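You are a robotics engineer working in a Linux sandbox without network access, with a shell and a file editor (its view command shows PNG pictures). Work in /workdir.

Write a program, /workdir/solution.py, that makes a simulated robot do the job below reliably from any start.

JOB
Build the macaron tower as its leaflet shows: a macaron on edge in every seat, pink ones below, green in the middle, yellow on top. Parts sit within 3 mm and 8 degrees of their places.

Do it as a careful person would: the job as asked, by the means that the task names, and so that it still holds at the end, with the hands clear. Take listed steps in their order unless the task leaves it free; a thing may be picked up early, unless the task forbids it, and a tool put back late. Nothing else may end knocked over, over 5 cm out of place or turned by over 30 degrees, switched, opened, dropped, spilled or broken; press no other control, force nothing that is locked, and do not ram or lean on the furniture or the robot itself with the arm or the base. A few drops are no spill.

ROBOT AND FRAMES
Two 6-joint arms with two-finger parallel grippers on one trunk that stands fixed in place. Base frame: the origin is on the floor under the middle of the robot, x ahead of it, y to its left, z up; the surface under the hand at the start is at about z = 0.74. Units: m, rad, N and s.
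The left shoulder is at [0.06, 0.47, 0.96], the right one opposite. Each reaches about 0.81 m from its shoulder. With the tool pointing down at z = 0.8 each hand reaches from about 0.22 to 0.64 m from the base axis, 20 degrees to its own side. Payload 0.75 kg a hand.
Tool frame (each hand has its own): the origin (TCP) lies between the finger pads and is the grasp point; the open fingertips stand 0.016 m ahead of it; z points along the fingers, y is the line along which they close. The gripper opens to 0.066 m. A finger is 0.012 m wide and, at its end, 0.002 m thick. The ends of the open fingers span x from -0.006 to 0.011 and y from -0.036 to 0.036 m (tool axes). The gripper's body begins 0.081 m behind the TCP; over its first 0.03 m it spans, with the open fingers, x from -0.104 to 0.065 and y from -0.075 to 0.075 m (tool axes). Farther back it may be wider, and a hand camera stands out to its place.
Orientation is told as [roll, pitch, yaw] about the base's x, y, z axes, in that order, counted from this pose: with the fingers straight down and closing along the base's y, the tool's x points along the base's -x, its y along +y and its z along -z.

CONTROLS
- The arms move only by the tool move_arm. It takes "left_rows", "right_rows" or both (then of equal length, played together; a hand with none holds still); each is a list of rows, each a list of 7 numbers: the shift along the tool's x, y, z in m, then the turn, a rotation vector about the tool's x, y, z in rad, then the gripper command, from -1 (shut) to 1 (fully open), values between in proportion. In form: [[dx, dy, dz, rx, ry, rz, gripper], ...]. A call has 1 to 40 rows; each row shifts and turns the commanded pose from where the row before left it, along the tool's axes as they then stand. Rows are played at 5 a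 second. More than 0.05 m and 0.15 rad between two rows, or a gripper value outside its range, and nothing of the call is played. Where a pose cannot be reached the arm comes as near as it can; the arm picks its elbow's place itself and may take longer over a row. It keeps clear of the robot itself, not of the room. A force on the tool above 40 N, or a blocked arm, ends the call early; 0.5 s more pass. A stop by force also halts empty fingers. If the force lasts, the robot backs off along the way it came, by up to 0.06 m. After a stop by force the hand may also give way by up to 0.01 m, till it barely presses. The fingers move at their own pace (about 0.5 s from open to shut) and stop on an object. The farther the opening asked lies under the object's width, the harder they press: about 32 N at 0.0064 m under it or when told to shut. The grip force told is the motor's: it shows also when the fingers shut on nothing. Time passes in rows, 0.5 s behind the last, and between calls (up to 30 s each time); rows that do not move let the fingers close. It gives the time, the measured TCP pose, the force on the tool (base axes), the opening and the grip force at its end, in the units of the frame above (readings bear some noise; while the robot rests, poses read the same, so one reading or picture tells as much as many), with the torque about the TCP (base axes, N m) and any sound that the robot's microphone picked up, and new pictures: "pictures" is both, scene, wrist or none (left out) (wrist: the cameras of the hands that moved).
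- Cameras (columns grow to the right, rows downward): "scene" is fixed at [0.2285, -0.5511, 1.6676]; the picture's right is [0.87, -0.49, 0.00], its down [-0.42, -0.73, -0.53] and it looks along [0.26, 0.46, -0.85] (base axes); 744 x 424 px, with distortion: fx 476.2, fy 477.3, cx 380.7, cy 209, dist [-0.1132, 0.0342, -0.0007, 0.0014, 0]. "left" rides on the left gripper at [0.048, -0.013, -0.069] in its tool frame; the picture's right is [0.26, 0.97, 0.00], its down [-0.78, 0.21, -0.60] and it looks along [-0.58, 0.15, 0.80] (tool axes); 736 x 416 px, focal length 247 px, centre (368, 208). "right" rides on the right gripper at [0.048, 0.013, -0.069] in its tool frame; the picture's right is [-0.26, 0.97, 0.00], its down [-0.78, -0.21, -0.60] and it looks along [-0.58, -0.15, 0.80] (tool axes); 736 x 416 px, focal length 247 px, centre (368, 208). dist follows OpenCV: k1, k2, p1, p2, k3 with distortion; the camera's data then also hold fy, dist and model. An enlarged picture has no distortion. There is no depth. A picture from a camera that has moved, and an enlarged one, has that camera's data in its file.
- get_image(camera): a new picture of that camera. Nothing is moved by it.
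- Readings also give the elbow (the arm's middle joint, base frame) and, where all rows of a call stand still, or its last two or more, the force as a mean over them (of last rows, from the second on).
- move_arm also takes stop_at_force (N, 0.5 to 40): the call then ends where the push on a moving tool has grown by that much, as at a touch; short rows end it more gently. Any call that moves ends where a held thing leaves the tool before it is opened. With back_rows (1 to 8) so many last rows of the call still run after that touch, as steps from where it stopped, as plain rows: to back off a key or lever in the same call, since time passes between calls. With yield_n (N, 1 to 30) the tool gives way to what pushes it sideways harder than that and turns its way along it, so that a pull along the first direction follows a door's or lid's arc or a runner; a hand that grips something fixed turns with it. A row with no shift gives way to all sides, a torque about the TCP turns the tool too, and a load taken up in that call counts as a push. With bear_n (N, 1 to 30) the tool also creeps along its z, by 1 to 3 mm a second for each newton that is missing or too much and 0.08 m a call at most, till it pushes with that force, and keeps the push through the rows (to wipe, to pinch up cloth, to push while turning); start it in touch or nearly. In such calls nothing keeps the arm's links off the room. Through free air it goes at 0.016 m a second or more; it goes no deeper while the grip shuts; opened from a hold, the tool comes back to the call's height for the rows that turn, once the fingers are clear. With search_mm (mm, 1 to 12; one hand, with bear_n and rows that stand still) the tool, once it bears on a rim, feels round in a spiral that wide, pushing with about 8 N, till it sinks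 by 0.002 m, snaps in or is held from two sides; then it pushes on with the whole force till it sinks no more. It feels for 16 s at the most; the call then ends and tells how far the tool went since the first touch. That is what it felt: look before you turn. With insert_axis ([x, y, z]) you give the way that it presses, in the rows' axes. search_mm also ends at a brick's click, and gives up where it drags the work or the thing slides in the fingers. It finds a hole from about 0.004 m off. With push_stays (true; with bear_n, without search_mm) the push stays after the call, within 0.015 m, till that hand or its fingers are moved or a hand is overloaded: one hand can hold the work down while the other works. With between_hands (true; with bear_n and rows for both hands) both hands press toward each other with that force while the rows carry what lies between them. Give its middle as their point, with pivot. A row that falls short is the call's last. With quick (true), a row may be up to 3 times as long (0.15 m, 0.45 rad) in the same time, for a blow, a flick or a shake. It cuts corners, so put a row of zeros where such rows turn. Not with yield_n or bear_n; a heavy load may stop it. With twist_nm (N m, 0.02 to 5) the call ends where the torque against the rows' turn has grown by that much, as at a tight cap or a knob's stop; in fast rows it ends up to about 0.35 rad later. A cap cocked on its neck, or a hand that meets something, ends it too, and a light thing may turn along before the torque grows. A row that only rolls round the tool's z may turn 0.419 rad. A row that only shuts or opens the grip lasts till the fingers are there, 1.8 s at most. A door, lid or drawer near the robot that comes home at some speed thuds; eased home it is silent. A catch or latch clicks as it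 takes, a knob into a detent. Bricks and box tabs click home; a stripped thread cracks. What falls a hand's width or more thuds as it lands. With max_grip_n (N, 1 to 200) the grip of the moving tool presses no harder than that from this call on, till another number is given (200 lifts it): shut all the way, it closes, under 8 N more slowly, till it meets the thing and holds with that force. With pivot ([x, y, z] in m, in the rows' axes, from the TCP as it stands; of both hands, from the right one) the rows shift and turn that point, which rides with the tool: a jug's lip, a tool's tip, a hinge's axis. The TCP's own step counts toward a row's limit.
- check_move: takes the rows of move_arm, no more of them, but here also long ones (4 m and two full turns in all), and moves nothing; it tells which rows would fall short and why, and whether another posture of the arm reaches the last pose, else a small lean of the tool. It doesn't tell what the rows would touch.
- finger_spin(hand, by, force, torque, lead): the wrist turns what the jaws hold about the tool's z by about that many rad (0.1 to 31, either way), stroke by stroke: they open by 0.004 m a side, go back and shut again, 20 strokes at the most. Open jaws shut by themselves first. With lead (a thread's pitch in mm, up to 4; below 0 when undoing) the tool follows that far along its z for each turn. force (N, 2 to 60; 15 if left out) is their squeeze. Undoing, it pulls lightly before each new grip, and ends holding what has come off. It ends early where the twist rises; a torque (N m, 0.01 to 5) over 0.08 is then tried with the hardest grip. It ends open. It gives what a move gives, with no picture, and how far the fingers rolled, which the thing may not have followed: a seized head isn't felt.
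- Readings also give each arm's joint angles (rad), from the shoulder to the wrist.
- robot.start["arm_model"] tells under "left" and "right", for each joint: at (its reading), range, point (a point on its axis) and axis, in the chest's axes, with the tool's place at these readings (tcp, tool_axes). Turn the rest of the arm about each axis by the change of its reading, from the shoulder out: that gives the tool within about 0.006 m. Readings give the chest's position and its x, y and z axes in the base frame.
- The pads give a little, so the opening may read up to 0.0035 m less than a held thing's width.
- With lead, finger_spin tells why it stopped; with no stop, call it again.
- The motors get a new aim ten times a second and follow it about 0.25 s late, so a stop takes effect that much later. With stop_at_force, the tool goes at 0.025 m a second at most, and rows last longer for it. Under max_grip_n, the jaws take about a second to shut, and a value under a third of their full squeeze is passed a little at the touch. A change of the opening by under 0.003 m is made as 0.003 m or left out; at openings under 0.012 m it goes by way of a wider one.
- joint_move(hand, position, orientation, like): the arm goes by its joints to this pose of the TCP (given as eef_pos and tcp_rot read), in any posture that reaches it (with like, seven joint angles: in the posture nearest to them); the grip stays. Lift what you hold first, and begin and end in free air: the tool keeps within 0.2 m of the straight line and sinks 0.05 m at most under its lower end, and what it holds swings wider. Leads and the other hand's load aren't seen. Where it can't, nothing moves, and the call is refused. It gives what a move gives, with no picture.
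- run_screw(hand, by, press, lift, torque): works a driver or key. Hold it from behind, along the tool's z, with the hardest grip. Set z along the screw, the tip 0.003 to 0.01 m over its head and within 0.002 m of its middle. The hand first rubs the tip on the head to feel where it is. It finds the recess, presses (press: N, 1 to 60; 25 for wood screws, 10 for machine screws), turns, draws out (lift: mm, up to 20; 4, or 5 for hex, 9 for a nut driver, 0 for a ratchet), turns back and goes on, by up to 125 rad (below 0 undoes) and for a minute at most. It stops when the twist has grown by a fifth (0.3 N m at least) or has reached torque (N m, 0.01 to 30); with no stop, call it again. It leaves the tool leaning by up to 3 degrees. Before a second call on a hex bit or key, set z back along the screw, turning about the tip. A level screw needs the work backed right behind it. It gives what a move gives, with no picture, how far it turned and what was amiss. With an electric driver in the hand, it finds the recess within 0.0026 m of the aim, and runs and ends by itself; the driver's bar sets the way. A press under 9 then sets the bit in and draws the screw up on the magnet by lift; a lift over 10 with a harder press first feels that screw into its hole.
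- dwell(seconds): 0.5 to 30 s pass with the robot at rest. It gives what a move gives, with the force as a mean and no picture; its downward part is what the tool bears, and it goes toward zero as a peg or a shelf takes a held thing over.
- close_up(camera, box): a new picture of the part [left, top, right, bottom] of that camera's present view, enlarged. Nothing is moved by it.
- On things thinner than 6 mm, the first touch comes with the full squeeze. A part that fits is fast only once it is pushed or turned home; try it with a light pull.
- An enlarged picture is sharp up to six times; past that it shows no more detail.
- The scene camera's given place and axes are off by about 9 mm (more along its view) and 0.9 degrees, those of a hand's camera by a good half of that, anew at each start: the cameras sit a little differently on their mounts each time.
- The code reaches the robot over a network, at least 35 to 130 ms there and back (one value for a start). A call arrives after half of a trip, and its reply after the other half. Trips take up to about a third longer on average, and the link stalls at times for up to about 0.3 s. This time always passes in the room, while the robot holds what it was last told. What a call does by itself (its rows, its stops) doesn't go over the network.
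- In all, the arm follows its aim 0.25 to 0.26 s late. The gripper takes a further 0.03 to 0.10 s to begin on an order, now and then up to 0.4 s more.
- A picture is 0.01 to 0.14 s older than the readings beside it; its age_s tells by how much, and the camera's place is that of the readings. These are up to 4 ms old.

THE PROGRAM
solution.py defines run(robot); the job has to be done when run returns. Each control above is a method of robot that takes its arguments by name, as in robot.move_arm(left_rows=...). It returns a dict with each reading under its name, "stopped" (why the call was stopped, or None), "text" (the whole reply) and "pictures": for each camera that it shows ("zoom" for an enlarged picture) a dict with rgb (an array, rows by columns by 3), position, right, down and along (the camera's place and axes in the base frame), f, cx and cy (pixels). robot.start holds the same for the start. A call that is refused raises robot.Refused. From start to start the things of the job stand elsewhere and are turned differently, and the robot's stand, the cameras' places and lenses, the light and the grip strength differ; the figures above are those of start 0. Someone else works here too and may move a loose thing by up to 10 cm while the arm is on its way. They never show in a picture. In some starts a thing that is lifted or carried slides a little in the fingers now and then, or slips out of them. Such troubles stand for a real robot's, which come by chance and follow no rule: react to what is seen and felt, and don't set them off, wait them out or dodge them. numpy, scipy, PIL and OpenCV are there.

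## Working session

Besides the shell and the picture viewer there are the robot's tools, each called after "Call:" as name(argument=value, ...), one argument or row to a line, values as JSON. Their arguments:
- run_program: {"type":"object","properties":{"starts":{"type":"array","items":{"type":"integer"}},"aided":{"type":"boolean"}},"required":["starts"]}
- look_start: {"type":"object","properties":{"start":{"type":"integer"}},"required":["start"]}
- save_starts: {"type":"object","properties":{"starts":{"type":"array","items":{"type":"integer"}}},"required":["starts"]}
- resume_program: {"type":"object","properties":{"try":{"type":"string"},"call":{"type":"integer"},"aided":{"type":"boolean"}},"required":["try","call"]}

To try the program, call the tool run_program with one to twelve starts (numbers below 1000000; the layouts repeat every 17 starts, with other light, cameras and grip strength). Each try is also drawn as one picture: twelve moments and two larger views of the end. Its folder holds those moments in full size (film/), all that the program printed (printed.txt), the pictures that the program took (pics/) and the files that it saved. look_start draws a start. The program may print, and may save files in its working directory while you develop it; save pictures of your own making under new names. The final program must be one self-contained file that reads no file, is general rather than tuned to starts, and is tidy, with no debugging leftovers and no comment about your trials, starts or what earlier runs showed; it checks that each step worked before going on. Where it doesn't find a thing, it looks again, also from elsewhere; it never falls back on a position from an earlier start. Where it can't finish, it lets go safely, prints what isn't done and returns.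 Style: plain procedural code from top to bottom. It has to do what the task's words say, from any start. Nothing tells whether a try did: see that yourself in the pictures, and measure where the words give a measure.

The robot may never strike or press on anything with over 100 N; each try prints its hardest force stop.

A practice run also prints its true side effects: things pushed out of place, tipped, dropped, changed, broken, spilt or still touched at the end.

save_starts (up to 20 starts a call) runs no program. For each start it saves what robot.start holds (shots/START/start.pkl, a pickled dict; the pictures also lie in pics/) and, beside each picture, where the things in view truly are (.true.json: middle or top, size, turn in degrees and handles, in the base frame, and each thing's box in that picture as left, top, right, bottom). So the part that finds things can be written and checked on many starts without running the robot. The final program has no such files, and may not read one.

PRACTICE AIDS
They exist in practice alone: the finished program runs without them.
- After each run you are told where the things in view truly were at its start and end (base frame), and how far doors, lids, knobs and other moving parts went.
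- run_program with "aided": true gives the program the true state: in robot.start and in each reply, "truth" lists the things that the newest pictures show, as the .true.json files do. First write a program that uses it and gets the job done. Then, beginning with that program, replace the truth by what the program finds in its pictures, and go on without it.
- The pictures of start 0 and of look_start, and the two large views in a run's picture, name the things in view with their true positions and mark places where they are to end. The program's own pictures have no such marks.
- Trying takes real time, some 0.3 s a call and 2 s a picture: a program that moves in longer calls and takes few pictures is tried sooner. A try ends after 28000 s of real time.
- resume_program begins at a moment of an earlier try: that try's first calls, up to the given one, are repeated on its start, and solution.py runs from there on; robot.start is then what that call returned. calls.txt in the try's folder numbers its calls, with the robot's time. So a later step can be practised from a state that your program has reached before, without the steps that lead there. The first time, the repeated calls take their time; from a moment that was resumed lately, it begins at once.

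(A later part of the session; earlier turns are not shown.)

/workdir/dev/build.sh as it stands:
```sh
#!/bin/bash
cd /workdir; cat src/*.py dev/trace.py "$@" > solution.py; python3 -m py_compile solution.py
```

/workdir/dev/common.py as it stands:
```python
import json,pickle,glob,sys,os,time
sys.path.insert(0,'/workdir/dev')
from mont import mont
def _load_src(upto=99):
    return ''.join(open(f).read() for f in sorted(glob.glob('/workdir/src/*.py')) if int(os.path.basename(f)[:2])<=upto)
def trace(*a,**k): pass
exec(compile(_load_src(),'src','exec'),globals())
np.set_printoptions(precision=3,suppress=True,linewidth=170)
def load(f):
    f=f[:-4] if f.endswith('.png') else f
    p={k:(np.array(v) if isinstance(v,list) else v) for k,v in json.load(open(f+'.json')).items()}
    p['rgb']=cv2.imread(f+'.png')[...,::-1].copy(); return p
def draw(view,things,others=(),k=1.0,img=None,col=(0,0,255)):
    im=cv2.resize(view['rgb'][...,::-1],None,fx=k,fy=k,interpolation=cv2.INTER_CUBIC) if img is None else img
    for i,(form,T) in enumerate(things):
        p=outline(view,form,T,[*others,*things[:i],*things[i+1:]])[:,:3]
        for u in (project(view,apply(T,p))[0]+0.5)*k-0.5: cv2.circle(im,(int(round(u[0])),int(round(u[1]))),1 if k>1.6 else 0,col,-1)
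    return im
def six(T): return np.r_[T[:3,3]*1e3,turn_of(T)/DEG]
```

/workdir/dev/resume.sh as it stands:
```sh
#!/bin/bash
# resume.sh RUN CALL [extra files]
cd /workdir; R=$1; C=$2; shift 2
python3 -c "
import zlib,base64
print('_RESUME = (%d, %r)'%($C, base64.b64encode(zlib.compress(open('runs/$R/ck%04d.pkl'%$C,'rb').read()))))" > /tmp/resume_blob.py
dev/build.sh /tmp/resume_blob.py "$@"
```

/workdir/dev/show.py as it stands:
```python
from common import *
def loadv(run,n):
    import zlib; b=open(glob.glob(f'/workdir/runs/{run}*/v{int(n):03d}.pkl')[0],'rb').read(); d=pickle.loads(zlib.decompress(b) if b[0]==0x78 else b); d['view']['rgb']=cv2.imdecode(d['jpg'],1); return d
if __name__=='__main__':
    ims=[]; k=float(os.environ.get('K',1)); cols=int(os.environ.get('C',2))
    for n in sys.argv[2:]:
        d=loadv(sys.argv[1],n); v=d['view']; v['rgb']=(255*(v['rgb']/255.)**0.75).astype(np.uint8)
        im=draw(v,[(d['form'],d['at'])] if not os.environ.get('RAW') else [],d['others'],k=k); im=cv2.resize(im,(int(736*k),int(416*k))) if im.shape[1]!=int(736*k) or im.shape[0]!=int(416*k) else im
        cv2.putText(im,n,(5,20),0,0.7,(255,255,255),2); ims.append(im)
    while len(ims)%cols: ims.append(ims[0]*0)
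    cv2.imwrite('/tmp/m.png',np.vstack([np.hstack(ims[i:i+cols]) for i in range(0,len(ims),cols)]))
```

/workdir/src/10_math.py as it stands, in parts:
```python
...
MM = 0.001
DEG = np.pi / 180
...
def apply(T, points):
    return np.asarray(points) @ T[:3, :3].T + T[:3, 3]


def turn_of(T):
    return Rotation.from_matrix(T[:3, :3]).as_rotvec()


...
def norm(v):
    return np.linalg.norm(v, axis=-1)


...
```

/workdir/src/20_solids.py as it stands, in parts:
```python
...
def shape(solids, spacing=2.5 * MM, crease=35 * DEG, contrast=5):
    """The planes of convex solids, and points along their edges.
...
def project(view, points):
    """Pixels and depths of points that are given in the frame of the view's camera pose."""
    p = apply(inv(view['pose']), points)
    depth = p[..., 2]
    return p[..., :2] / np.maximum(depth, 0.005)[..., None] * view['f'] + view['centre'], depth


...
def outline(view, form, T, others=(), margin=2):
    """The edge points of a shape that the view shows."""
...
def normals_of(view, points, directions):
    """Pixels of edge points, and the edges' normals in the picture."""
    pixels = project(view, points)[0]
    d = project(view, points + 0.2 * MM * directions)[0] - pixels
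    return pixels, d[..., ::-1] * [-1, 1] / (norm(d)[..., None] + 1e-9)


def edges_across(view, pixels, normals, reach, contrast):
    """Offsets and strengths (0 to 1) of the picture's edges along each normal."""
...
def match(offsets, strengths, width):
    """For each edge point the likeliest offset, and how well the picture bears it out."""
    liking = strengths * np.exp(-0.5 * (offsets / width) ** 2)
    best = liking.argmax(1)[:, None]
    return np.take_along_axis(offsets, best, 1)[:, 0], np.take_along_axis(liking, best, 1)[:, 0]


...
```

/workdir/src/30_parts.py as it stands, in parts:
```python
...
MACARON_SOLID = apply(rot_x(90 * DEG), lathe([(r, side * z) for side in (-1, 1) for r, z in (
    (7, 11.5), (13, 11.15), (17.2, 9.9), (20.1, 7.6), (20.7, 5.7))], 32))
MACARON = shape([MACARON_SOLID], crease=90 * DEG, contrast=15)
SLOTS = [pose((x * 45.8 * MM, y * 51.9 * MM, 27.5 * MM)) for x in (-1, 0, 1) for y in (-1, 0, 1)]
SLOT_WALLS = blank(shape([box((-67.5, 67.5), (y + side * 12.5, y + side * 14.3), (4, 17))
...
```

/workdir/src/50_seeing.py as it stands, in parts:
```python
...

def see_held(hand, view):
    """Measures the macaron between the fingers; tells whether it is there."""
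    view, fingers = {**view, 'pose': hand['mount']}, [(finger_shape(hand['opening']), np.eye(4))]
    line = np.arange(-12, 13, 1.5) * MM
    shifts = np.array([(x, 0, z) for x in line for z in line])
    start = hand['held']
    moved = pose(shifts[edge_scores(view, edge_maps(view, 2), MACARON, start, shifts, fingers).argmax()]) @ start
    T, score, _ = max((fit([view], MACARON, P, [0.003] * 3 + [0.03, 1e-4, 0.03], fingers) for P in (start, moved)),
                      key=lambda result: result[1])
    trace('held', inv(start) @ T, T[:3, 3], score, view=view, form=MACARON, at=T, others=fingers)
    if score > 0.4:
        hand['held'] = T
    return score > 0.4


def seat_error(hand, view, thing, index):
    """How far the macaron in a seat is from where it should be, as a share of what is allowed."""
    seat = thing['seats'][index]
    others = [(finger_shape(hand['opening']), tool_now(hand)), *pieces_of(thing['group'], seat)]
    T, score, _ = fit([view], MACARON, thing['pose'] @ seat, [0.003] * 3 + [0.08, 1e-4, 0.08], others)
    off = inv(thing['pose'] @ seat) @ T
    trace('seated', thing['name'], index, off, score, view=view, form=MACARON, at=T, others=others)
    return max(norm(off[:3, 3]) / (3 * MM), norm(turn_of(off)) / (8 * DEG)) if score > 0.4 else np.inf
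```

View /tmp/m.png

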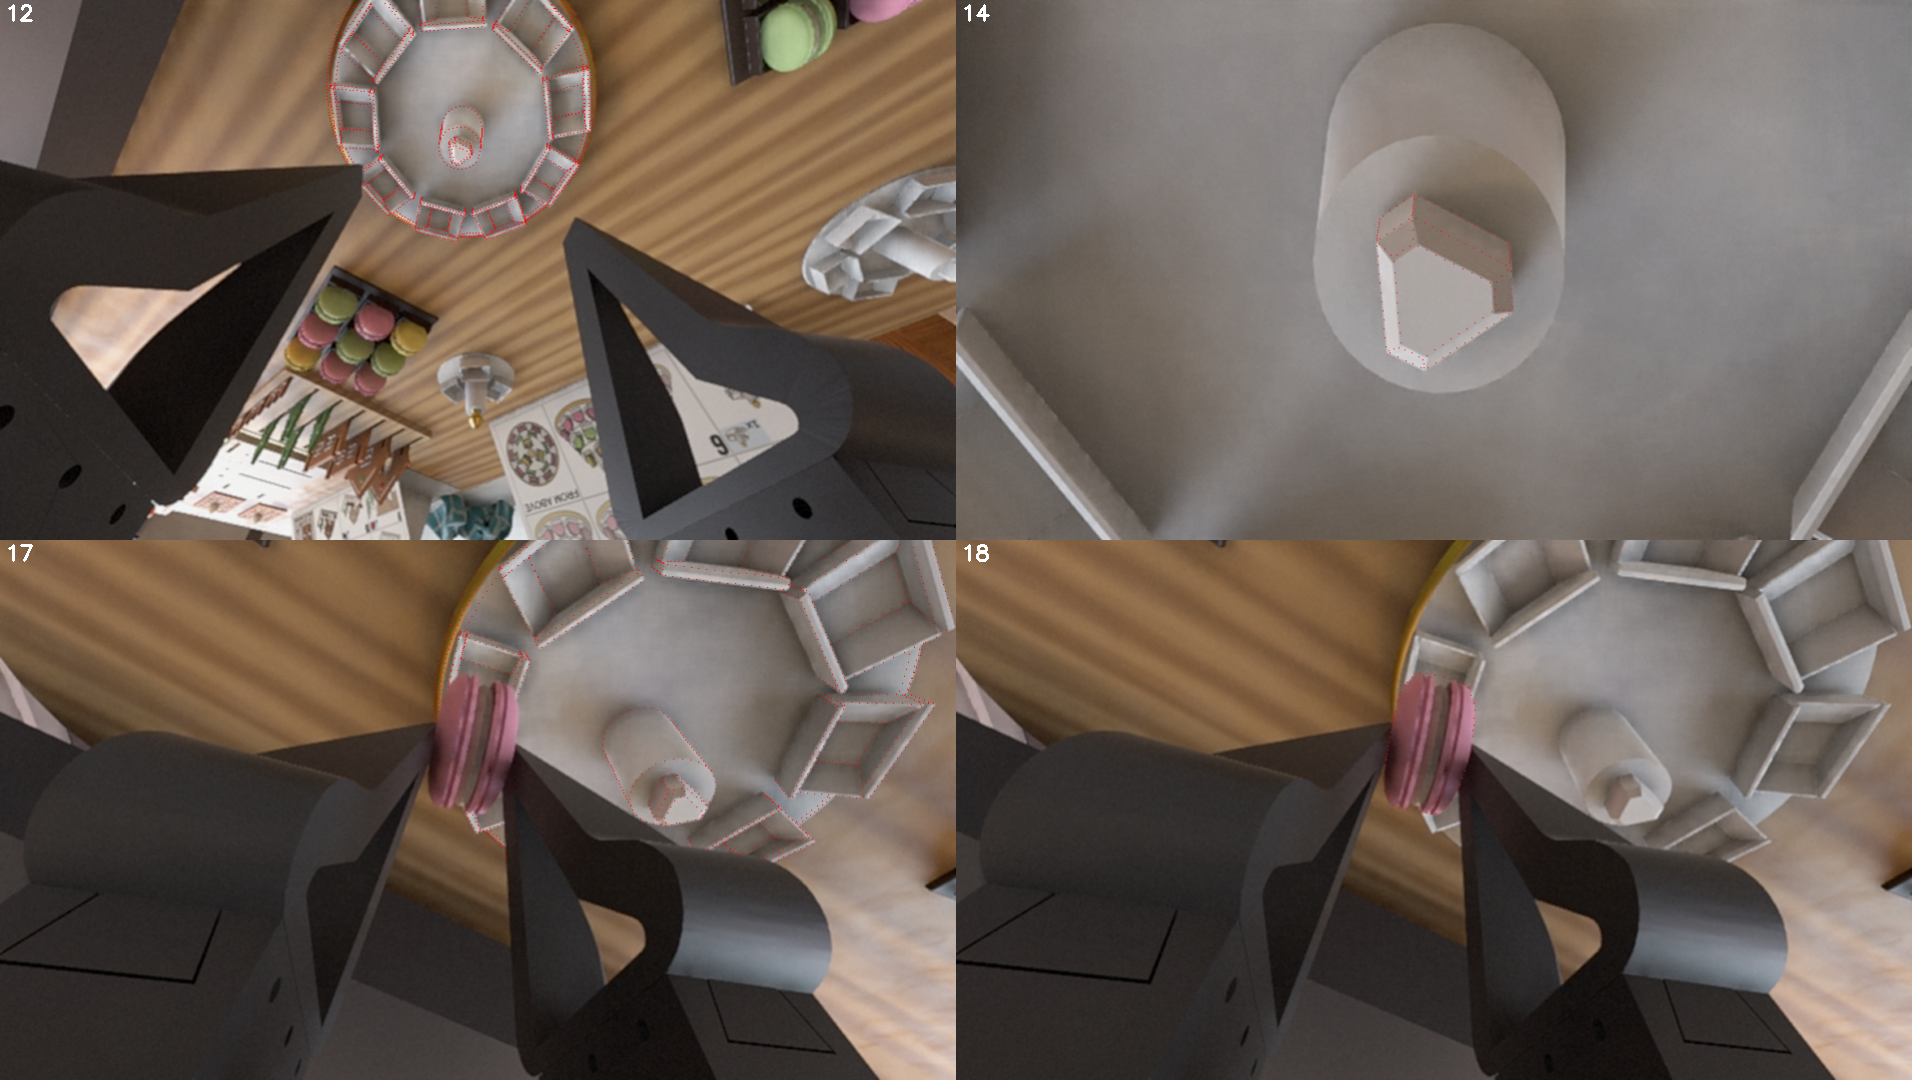

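View /workdir/runs/015_start4/film.png

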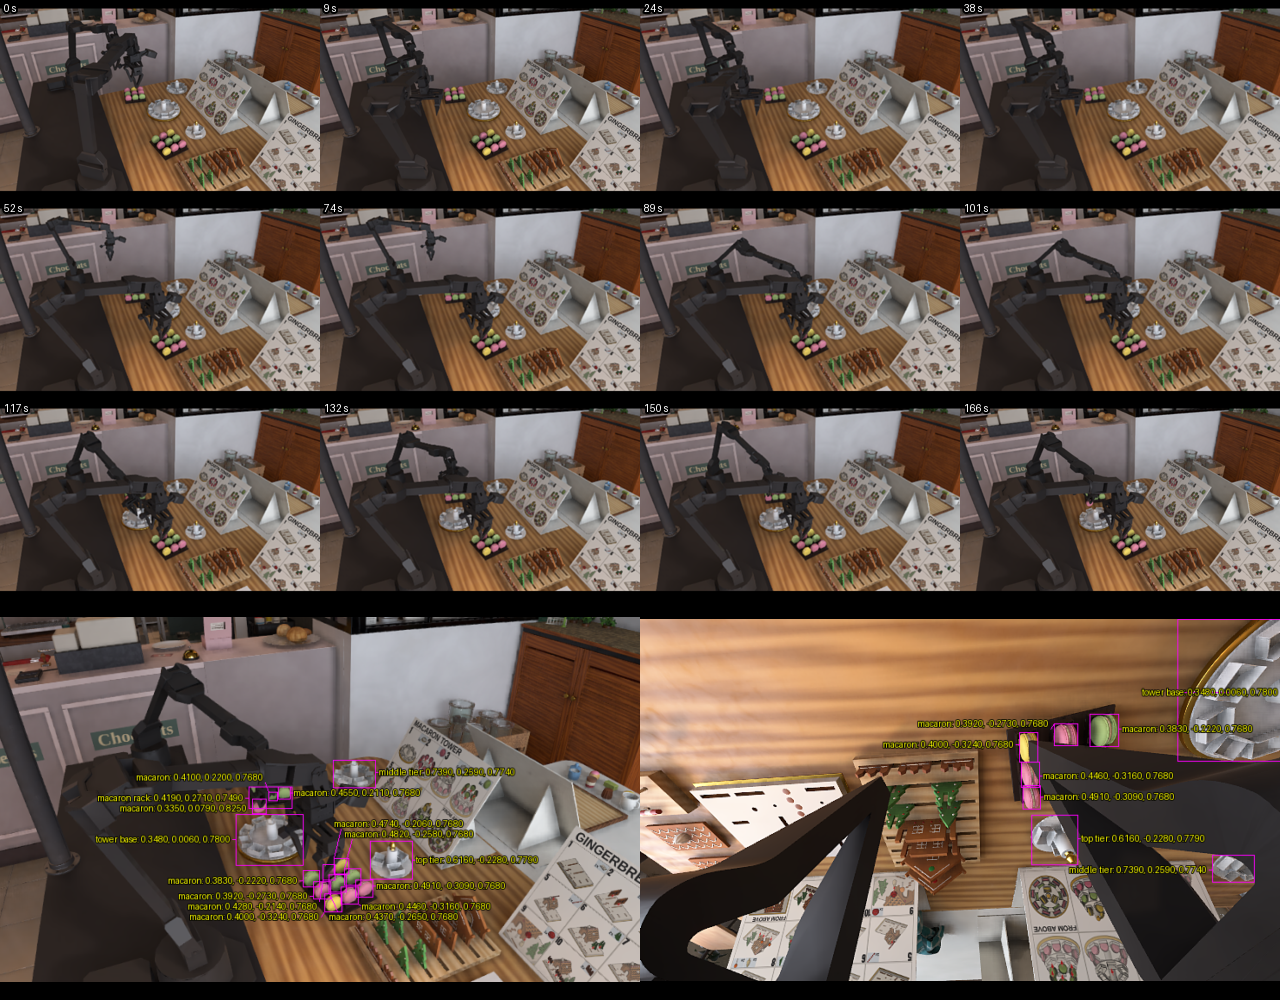

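```bash
cd /workdir/dev && cat > t_held.py <<'EOF'
from show import *
d=loadv(sys.argv[1],sys.argv[2]); v=d['view']
c=project(v,d['at'][:3,3])[0]
im=draw(v,[(d['form'],d['at'])],d['others'],k=6)
x,y=(c*6).astype(int); cv2.imwrite('/tmp/m.png',im[max(0,y-400):y+400,max(0,x-400):x+400])
e=outline(v,d['form'],d['at'],d['others']); T=d['at']
px,nr=normals_of(v,apply(T,e[:,:3]),e[:,3:6]@T[:3,:3].T)
for con in (15,8,4):
  for w in (1,1.5,2):
    o,l=match(*edges_across(v,px,nr,5,np.full(len(e),con)),w); print(con,w,(l*e[:,13]).sum()/e[:,13].sum())
EOF
python3 t_held.py 015 18
```

```text
15 1 0.4036150573543674
15 1.5 0.4336411476780088
15 2 0.4505451831036251
8 1 0.5999728129477467
8 1.5 0.6452296480237933
8 2 0.6681396861709878
4 1 0.7469281421681943
4 1.5 0.8041406537066178
4 2 0.8322770502918133
```

View /tmp/m.png

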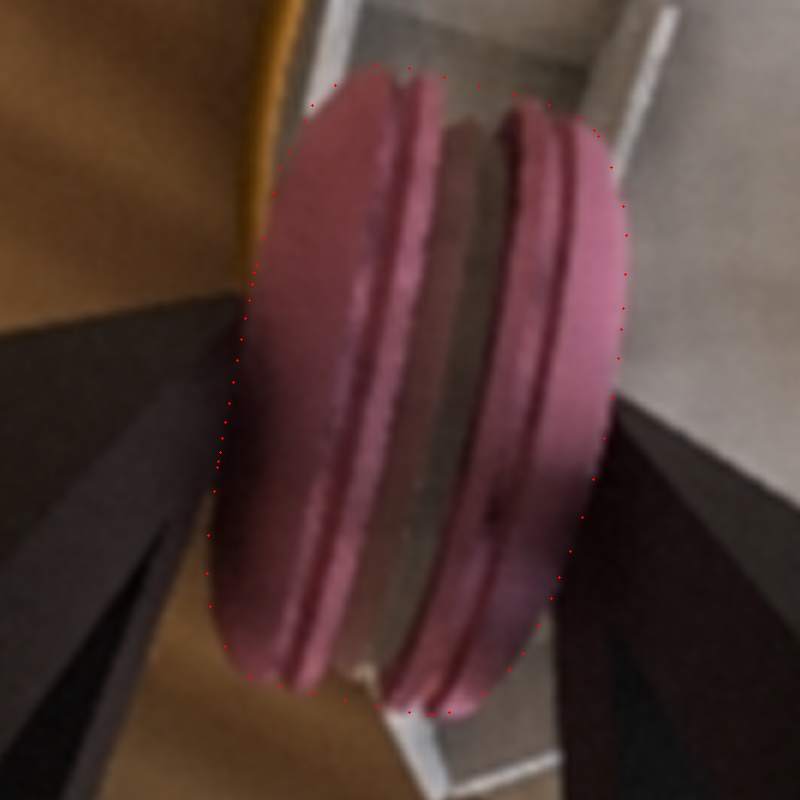

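```bash
cd /workdir && python3 - <<'EOF'
p='src/30_parts.py'; s=open(p).read()
s=s.replace("SLOTS = [pose","LONE_MACARON = shape([MACARON_SOLID], 1.5 * MM, 90 * DEG, contrast=6)\nSLOTS = [pose")
open(p,'w').write(s)
p='src/50_seeing.py'; s=open(p).read()
a=s.index('def see_held(')
s=s[:a]+s[a:].replace('MACARON','LONE_MACARON')
open(p,'w').write(s)
EOF
ls runs/015_start4/ck*; sed -n '52,57p' runs/015_start4/calls.txt | cut -c1-150; dev/resume.sh 015_start4 54
```

```text
runs/015_start4/ck0000.pkl
runs/015_start4/ck0010.pkl
runs/015_start4/ck0018.pkl
runs/015_start4/ck0054.pkl
52 133.3 s get_image
53 136.8 s close_up
54 141.1 s move_arm
55 142.6 s move_arm
56 145.8 s move_arm
57 145.8 s get_image
```

Call:
resume_program(
  try="015_start4",
  call=54,
  aided=true,
)

```text
start 4: the program ran to its end; ended at 324 s after 123 calls; force stops 0; side effects: none; picture: runs/016_start4/film.png
truly, at the start (base frame, m): tower base middle [0.535, 0.028, 0.78], turned 102.0 degrees; middle tier middle [0.739, 0.259, 0.774], turned 90.0 degrees; top tier middle [0.616, -0.228, 0.779], turned -131.0 degrees; macaron middle [0.384, 0.33, 0.768], turned 169.0 degrees; macaron middle [0.364, 0.228, 0.768], turned 169.0 degrees; macaron middle [0.419, 0.271, 0.768], turned 169.0 degrees; macaron middle [0.474, 0.313, 0.768], turned 169.0 degrees; macaron middle [0.464, 0.262, 0.768], turned 169.0 degrees; macaron middle [0.392, -0.273, 0.768], turned -170.0 degrees; macaron middle [0.428, -0.214, 0.768], turned -170.0 degrees; macaron middle [0.446, -0.316, 0.768], turned -170.0 degrees; macaron middle [0.491, -0.309, 0.768], turned -170.0 degrees; macaron middle [0.374, 0.279, 0.768], turned 169.0 degrees; macaron middle [0.41, 0.22, 0.768], turned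 169.0 degrees; macaron middle [0.455, 0.211, 0.768], turned 169.0 degrees; macaron middle [0.383, -0.222, 0.768], turned -170.0 degrees
truly, at the end (base frame, m): tower base middle [0.348, 0.006, 0.78], turned 110.0 degrees; middle tier middle [0.739, 0.259, 0.774], turned 90.0 degrees; top tier middle [0.616, -0.228, 0.779], turned -131.0 degrees; macaron middle [0.387, 0.073, 0.779], turned 81.0 degrees; macaron middle [0.335, 0.082, 0.779], turned 128.0 degrees; macaron middle [0.289, 0.056, 0.779], turned 152.0 degrees; macaron middle [0.421, 0.033, 0.778], turned 20.0 degrees; macaron middle [0.392, -0.273, 0.768], turned -170.0 degrees; macaron middle [0.428, -0.214, 0.768], turned -170.0 degrees; macaron middle [0.446, -0.316, 0.768], turned -170.0 degrees; macaron middle [0.491, -0.309, 0.768], turned -170.0 degrees; macaron middle [0.374, 0.279, 0.768], turned -10.0 degrees; macaron middle [0.455, 0.211, 0.768], turned 169.0 degrees; macaron middle [0.383, -0.222, 0.768], turned -170.0 degrees; macaron middle [0.437, -0.265, 0.768], turned -170.0 degrees; macaron middle [0.482, -0.258, 0.768], turned -170.0 degrees
.6922 v013
 102  215s held [-0.3 0.1 -0.7 | -0.1 0.0 0.3] [0.004 0.    0.018] 0.7023 v014
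 102  215s miss [-2.4 2.5 -28.1 | -1.2 0.1 -1.6] 
 107  222s look base [0.1 0.3 -0.3 | 0.0 -0.0 0.1] 0.6775 v015
 107  222s held [-0.1 0.0 -0.0 | -0.0 -0.0 -0.1] [0.004 0.    0.018] 0.7254 v016
 107  222s miss [-1.6 -0.4 0.3 | 0.1 -0.1 0.1] 
 113  231s end [-1.0 -0.2 -3.0 | 0.0 -0.3 0.2] 
 117  235s look base [-0.1 0.1 0.4 | -0.0 0.0 -0.0] 0.6956 v017
 117  235s seated base 1 [-0.8 -0.8 1.3 | 0.8 0.0 0.1] 0.8199 v018
 117  235s ===== pink left 4 3 
 117  235s way 0.2657 
 120  240s look rack [0.6 1.1 0.6 | 0.2 0.3 1.0] 0.6674 v019
 120  240s miss [-0.3 0.4 -24.2 | 0.6 -0.4 0.8] 
 125  247s look rack [0.0 0.1 0.4 | -0.1 -0.0 -0.1] 0.6742 v020
 125  247s miss [1.6 -1.0 0.7 | -0.1 0.2 0.1] 
 131  255s end [-0.2 -1.0 -0.7 | 0.1 -0.1 0.0] 
 132  258s grip 0.0224 
 134  260s way 0.3715 
 136  265s look base [-0.0 -0.4 -1.6 | -0.0 0.0 -0.8] 0.6778 v021
 136  265s held [0.0 -0.0 -0.4 | -0.6 0.0 0.7] [ 0.004 -0.     0.018] 0.7202 v022
 136  265s miss [1.9 1.6 -27.4 | 0.5 0.8 -2.1] 
 140  271s look base [-0.2 0.0 0.1 | -0.1 0.1 -0.0] 0.6286 v023
 140  271s held [0.1 0.2 -0.1 | 0.7 0.0 0.0] [0.004 0.    0.018] 0.7706 v024
 140  271s miss [-1.1 -1.1 1.2 | -0.4 -0.0 0.2] 
 144  277s end [-0.2 0.6 -1.3 | -0.3 -0.1 0.1] 
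 148  281s look base [0.3 0.1 0.1 | 0.1 -0.1 0.0] 0.6413 v025
 148  281s seated base 3 [0.2 -0.9 1.0 | 0.9 0.0 0.2] 0.7906 v026
 148  281s ===== pink left 7 0 
 148  281s way 0.2649 
 151  288s look rack [0.6 -0.4 0.5 | 0.5 -0.1 1.1] 0.6738 v027
 151  288s miss [1.9 -1.9 -22.5 | 1.1 0.3 1.4] 
 154  292s look rack [-0.3 0.3 0.5 | -0.2 0.1 -0.1] 0.6121 v028
 154  292s miss [0.2 0.3 1.2 | -0.3 0.1 -0.2] 
 160  300s end [0.1 -1.5 -1.0 | 0.2 0.3 -0.2] 
 161  302s grip 0.0228 
 163  304s way 0.3998 
 165  308s look base [-2.3 -0.6 -2.0 | -0.4 0.6 -1.1] 0.5636 v029
 165  308s held [1.3 0.0 1.6 | -0.1 -0.0 -0.3] [0.003 0.    0.016] 0.6457 v030
 165  308s miss [-1.2 2.9 -27.5 | -1.1 0.6 -0.7] 
 170  315s look base [0.4 0.7 1.4 | 0.0 -0.4 -0.0] 0.6479 v031
 170  315s held [0.2 0.1 -0.3 | 0.3 -0.0 0.0] [0.003 0.    0.016] 0.7369 v032
 170  315s miss [-1.1 0.2 2.0 | 0.3 0.2 -0.2] 
 173  320s end [-0.3 0.0 -0.4 | -0.1 -0.1 0.1] 
 177  324s look base [-0.0 0.2 0.2 | 0.2 0.0 -0.1] 0.6679 v033
 177  324s seated base 0 [-1.5 -0.9 2.7 | -1.0 -0.0 -0.7] 0.7929 v034
Not done: the pink macarons, the middle tier, the green macarons, the top tier, the yellow macarons
real 264 s, cpu 19 s
```

```bash
cd /workdir && grep -E "seated|end|grip|!!!" runs/016_start4/printed.txt | cut -c1-200; cd dev && cat > t_truth.py <<'EOF'
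from show import *
d=loadv(sys.argv[1],sys.argv[2])
for t in d['truth']: print(t if len(sys.argv)>3 else (t['name'],t['centre'],t.get('yaw'),t.get('size')))
EOF
python3 t_truth.py 016 34 x | cut -c1-400 | head -20; python3 t_held.py 016 34; cp /tmp/m.png /tmp/a.png; K=1.3 C=1 python3 show.py 016 33
```

```text
  64  155s end [-0.6 -1.8 -1.8 | 0.3 0.1 -0.1] 
  65  158s grip 0.0224 
  80  181s end [0.5 0.7 -3.5 | -0.3 0.2 0.2] 
  84  185s seated base 2 [0.2 -0.8 1.1 | 1.8 0.0 -0.0] 0.853 v010
  97  207s end [-0.9 0.0 -0.8 | -0.0 -0.0 -0.0] 
  98  209s grip 0.0224 
 113  231s end [-1.0 -0.2 -3.0 | 0.0 -0.3 0.2] 
 117  235s seated base 1 [-0.8 -0.8 1.3 | 0.8 0.0 0.1] 0.8199 v018
 131  255s end [-0.2 -1.0 -0.7 | 0.1 -0.1 0.0] 
 132  258s grip 0.0224 
 144  277s end [-0.2 0.6 -1.3 | -0.3 -0.1 0.1] 
 148  281s seated base 3 [0.2 -0.9 1.0 | 0.9 0.0 0.2] 0.7906 v026
 160  300s end [0.1 -1.5 -1.0 | 0.2 0.3 -0.2] 
 161  302s grip 0.0228 
 173  320s end [-0.3 0.0 -0.4 | -0.1 -0.1 0.1] 
 177  324s seated base 0 [-1.5 -0.9 2.7 | -1.0 -0.0 -0.7] 0.7929 v034
{'name': 'tower base', 'centre': [0.348, 0.006, 0.78], 'size': [0.214, 0.214, 0.08], 'yaw': 110.0, 'tilt': 0, 'foot_top_z': [0.74, 0.82]}
{'name': 'middle tier', 'centre': [0.739, 0.259, 0.774], 'size': [0.156, 0.156, 0.068], 'yaw': 90.0, 'tilt': 0, 'foot_top_z': [0.74, 0.808]}
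{'name': 'top tier', 'centre': [0.616, -0.228, 0.779], 'size': [0.114, 0.114, 0.078], 'yaw': -131.0, 'tilt': 0, 'foot_top_z': [0.74, 0.818]}
{'name': 'macaron', 'centre': [0.387, 0.073, 0.779], 'size': [0.041, 0.041, 0.023], 'yaw': 81.0, 'tilt': 100, 'foot_top_z': [0.755, 0.802]}
{'name': 'macaron', 'centre': [0.335, 0.082, 0.779], 'size': [0.041, 0.041, 0.023], 'yaw': 128.0, 'tilt': 80, 'foot_top_z': [0.754, 0.803]}
{'name': 'macaron', 'centre': [0.289, 0.056, 0.779], 'size': [0.041, 0.041, 0.023], 'yaw': 152.0, 'tilt': 80, 'foot_top_z': [0.755, 0.802]}
{'name': 'macaron', 'centre': [0.474, 0.313, 0.768], 'size': [0.041, 0.041, 0.023], 'yaw': -10.0, 'tilt': 90, 'foot_top_z': [0.747, 0.789]}
{'name': 'macaron', 'centre': [0.421, 0.033, 0.778], 'size': [0.041, 0.041, 0.023], 'yaw': 20.0, 'tilt': 100, 'foot_top_z': [0.756, 0.801]}
{'name': 'macaron', 'centre': [0.392, -0.273, 0.768], 'size': [0.041, 0.041, 0.023], 'yaw': -170.0, 'tilt': 90, 'foot_top_z': [0.747, 0.788]}
{'name': 'macaron', 'centre': [0.428, -0.214, 0.768], 'size': [0.041, 0.041, 0.023], 'yaw': -170.0, 'tilt': 90, 'foot_top_z': [0.747, 0.788]}
{'name': 'macaron', 'centre': [0.446, -0.316, 0.768], 'size': [0.041, 0.041, 0.023], 'yaw': -170.0, 'tilt': 90, 'foot_top_z': [0.747, 0.788]}
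{'name': 'macaron', 'centre': [0.491, -0.309, 0.768], 'size': [0.041, 0.041, 0.023], 'yaw': -170.0, 'tilt': 90, 'foot_top_z': [0.747, 0.788]}
{'name': 'macaron', 'centre': [0.374, 0.279, 0.768], 'size': [0.041, 0.041, 0.023], 'yaw': -10.0, 'tilt': 90, 'foot_top_z': [0.747, 0.789]}
{'name': 'macaron', 'centre': [0.41, 0.219, 0.768], 'size': [0.041, 0.041, 0.023], 'yaw': -11.0, 'tilt': 90, 'foot_top_z': [0.747, 0.789]}
{'name': 'macaron', 'centre': [0.455, 0.211, 0.768], 'size': [0.041, 0.041, 0.023], 'yaw': 169.0, 'tilt': 90, 'foot_top_z': [0.747, 0.788]}
{'name': 'macaron', 'centre': [0.383, -0.222, 0.768], 'size': [0.041, 0.041, 0.023], 'yaw': -170.0, 'tilt': 90, 'foot_top_z': [0.747, 0.788]}
15 1 0.7022582751448588
15 1.5 0.7537677256376802
15 2 0.7787961846583519
8 1 0.7931146887194885
8 1.5 0.8546177508261082
8 2 0.8840245838240807
4 1 0.8290491242272461
4 1.5 0.8944417664002627
4 2 0.9256732332604556
```

View /tmp/a.png

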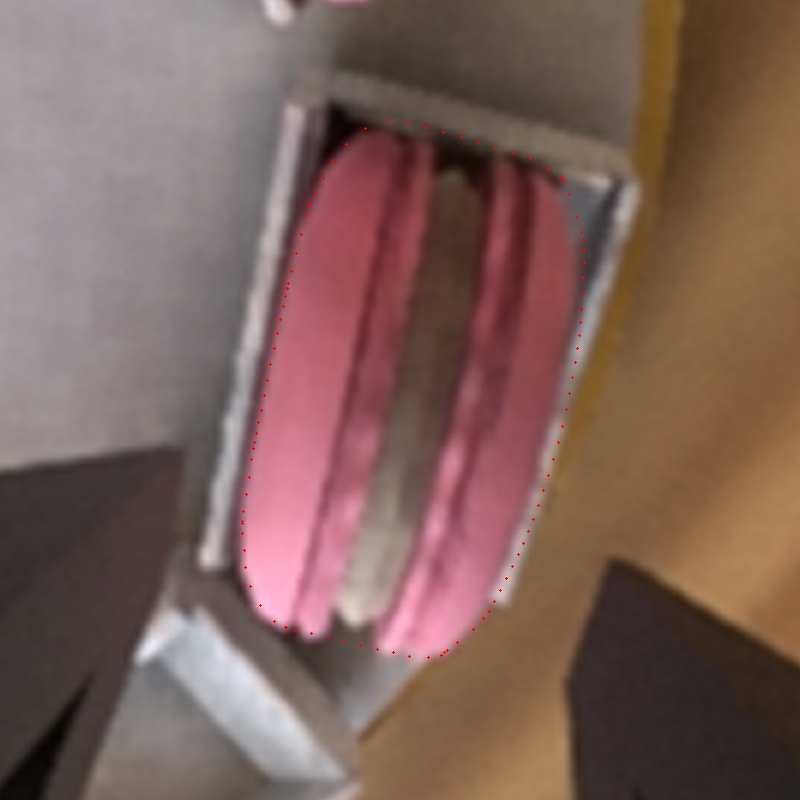

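View /tmp/m.png

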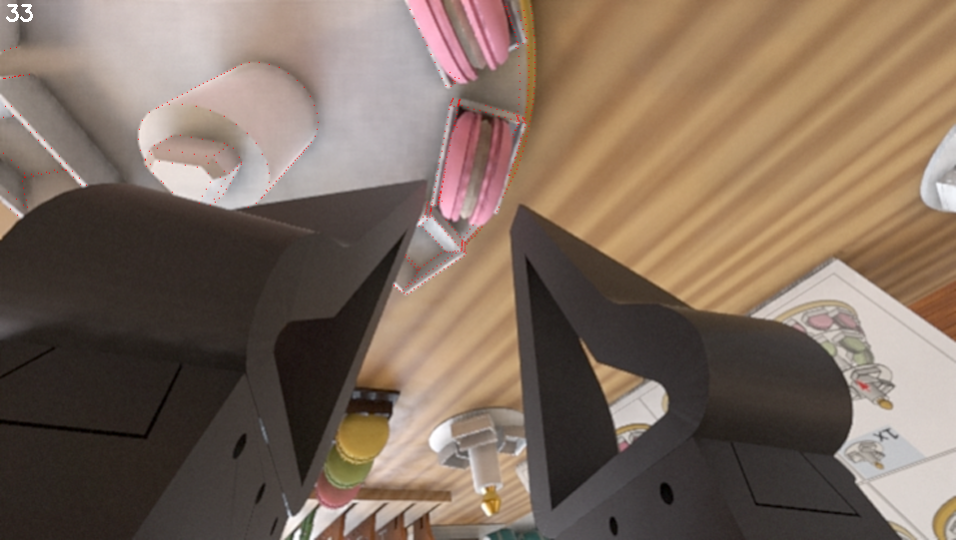

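```bash
cd /workdir && python3 - <<'EOF'
p='src/50_seeing.py'; s=open(p).read()
s=s.replace('''    return max(norm(off[:3, 3]) / (3 * MM), norm(turn_of(off)) / (8 * DEG)) if score > 0.4 else np.inf
''','''    shift, ray = (T - thing['pose'] @ seat)[:3, 3], (T - view['pose'])[:3, 3]
    shift -= 0.55 * ray * (shift @ ray) / (ray @ ray)
    return max(norm(shift) / (3 * MM), norm(turn_of(off)) / (8 * DEG)) if score > 0.5 else np.inf
''').replace('''as a share of what is allowed."""''','''as a share of what is allowed.

    The distance from the camera is measured less well, and counts for less."""''')
open(p,'w').write(s)
EOF
head -3 runs/016_start4/calls.txt; tail -2 runs/016_start4/calls.txt; ls runs/016_start4/ck*; dev/resume.sh 016_start4 148
```

```text
1 5.6 s move_arm
2 8.9 s move_arm
3 9.0 s get_image
176 323.7 s move_arm
177 323.7 s get_image
runs/016_start4/ck0054.pkl
runs/016_start4/ck0084.pkl
runs/016_start4/ck0117.pkl
runs/016_start4/ck0148.pkl
```

Call:
resume_program(
  try="016_start4",
  call=148,
  aided=true,
)

```text
start 4: the program ran to its end; ended at 344 s after 42 calls; force stops 0; side effects: tower pink4 is still touched; picture: runs/017_start4/film.png
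truly, at the start (base frame, m): tower base middle [0.535, 0.028, 0.78], turned 102.0 degrees; middle tier middle [0.739, 0.259, 0.774], turned 90.0 degrees; top tier middle [0.616, -0.228, 0.779], turned -131.0 degrees; macaron middle [0.384, 0.33, 0.768], turned 169.0 degrees; macaron middle [0.364, 0.228, 0.768], turned 169.0 degrees; macaron middle [0.419, 0.271, 0.768], turned 169.0 degrees; macaron middle [0.474, 0.313, 0.768], turned 169.0 degrees; macaron middle [0.464, 0.262, 0.768], turned 169.0 degrees; macaron middle [0.392, -0.273, 0.768], turned -170.0 degrees; macaron middle [0.428, -0.214, 0.768], turned -170.0 degrees; macaron middle [0.446, -0.316, 0.768], turned -170.0 degrees; macaron middle [0.491, -0.309, 0.768], turned -170.0 degrees; macaron middle [0.374, 0.279, 0.768], turned 169.0 degrees; macaron middle [0.41, 0.22, 0.768], turned 169.0 degrees; macaron middle [0.455, 0.211, 0.768], turned 169.0 degrees; macaron middle [0.383, -0.222, 0.768], turned -170.0 degrees
truly, at the end (base frame, m): tower base middle [0.348, 0.006, 0.78], turned 110.0 degrees; middle tier middle [0.739, 0.259, 0.774], turned 90.0 degrees; top tier middle [0.616, -0.228, 0.779], turned -131.0 degrees; macaron middle [0.387, 0.073, 0.779], turned 81.0 degrees; macaron middle [0.335, 0.082, 0.779], turned 128.0 degrees; macaron middle [0.289, 0.056, 0.779], turned 152.0 degrees; macaron middle [0.279, 0.006, 0.816], turned 176.0 degrees; macaron middle [0.421, 0.033, 0.779], turned -10.0 degrees; macaron middle [0.392, -0.273, 0.768], turned -170.0 degrees; macaron middle [0.428, -0.214, 0.768], turned -170.0 degrees; macaron middle [0.446, -0.316, 0.768], turned -170.0 degrees; macaron middle [0.491, -0.309, 0.768], turned -170.0 degrees; macaron middle [0.41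, 0.22, 0.768], turned -10.0 degrees; macaron middle [0.455, 0.211, 0.768], turned -11.0 degrees; macaron middle [0.383, -0.222, 0.768], turned -170.0 degrees; macaron middle [0.437, -0.265, 0.768], turned -170.0 degrees
 148    0s ##### the pink macarons 
 148    0s ===== pink left 7 0 
 148    0s way 0.2649 
 151  287s look rack [0.4 -0.5 0.8 | 0.4 -0.0 1.1] 0.6743 v001
 151  287s miss [1.5 -2.1 -22.0 | 1.0 0.3 1.5] 
 153  289s look rack [-0.2 0.4 0.4 | -0.1 -0.1 -0.1] 0.6406 v002
 153  289s miss [-0.3 -0.1 0.2 | 0.4 -0.0 -0.5] 
 157  295s end [0.3 1.5 -0.6 | -0.1 0.0 0.0] 
 158  297s grip 0.0228 
 160  300s way 0.3999 
 162  303s look base [-2.7 -0.8 -2.7 | -0.4 0.8 -1.0] 0.5518 v003
 162  303s held [2.0 -0.2 1.7 | -2.0 -0.0 -0.7] [ 0.002 -0.     0.016] 0.7218 v004
 162  303s miss [-2.1 4.4 -28.0 | 0.7 0.6 -0.6] 
 166  309s look base [0.4 0.9 2.1 | 0.0 -0.5 -0.2] 0.6442 v005
 166  309s held [0.1 -0.1 -0.2 | -1.1 -0.0 0.4] [ 0.002 -0.     0.016] 0.7273 v006
 166  309s miss [-0.3 -1.3 2.8 | 1.9 0.3 -0.5] 
 172  318s end [-1.1 0.4 -2.4 | 0.1 -0.2 -0.1] 
 176  321s look base [0.1 0.0 0.1 | 0.0 -0.0 0.0] 0.6873 v007
 176  321s seated base 0 [-1.0 -0.9 2.6 | 2.9 -0.0 0.8] 0.7869 v008
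 176  321s ===== pink left 8 4 
 176  321s way 0.2653 
 179  327s look rack [0.3 0.0 0.8 | 0.6 0.9 1.1] 0.6096 v009
 179  327s miss [2.1 -0.1 -22.2 | 1.3 -0.5 1.0] 
 182  331s look rack [-0.6 0.2 0.6 | -0.0 -0.1 0.0] 0.6183 v010
 182  331s miss [-0.4 0.1 1.3 | -0.1 0.4 0.2] 
 185  335s end [-0.3 -0.4 -0.0 | 0.0 0.1 0.1] 
 186  337s grip 0.0224 
 188  339s way 0.3903 
 190  344s look base [2.6 -2.3 -5.9 | -0.8 -0.4 -0.7] 0.4935 v011
Not done: the pink macarons, the middle tier, the green macarons, the top tier, the yellow macarons
real 177 s, cpu 9 s
```

```bash
cd /workdir/dev && K=1.3 C=2 python3 show.py 017 3 11
```

```text
(no output)
```

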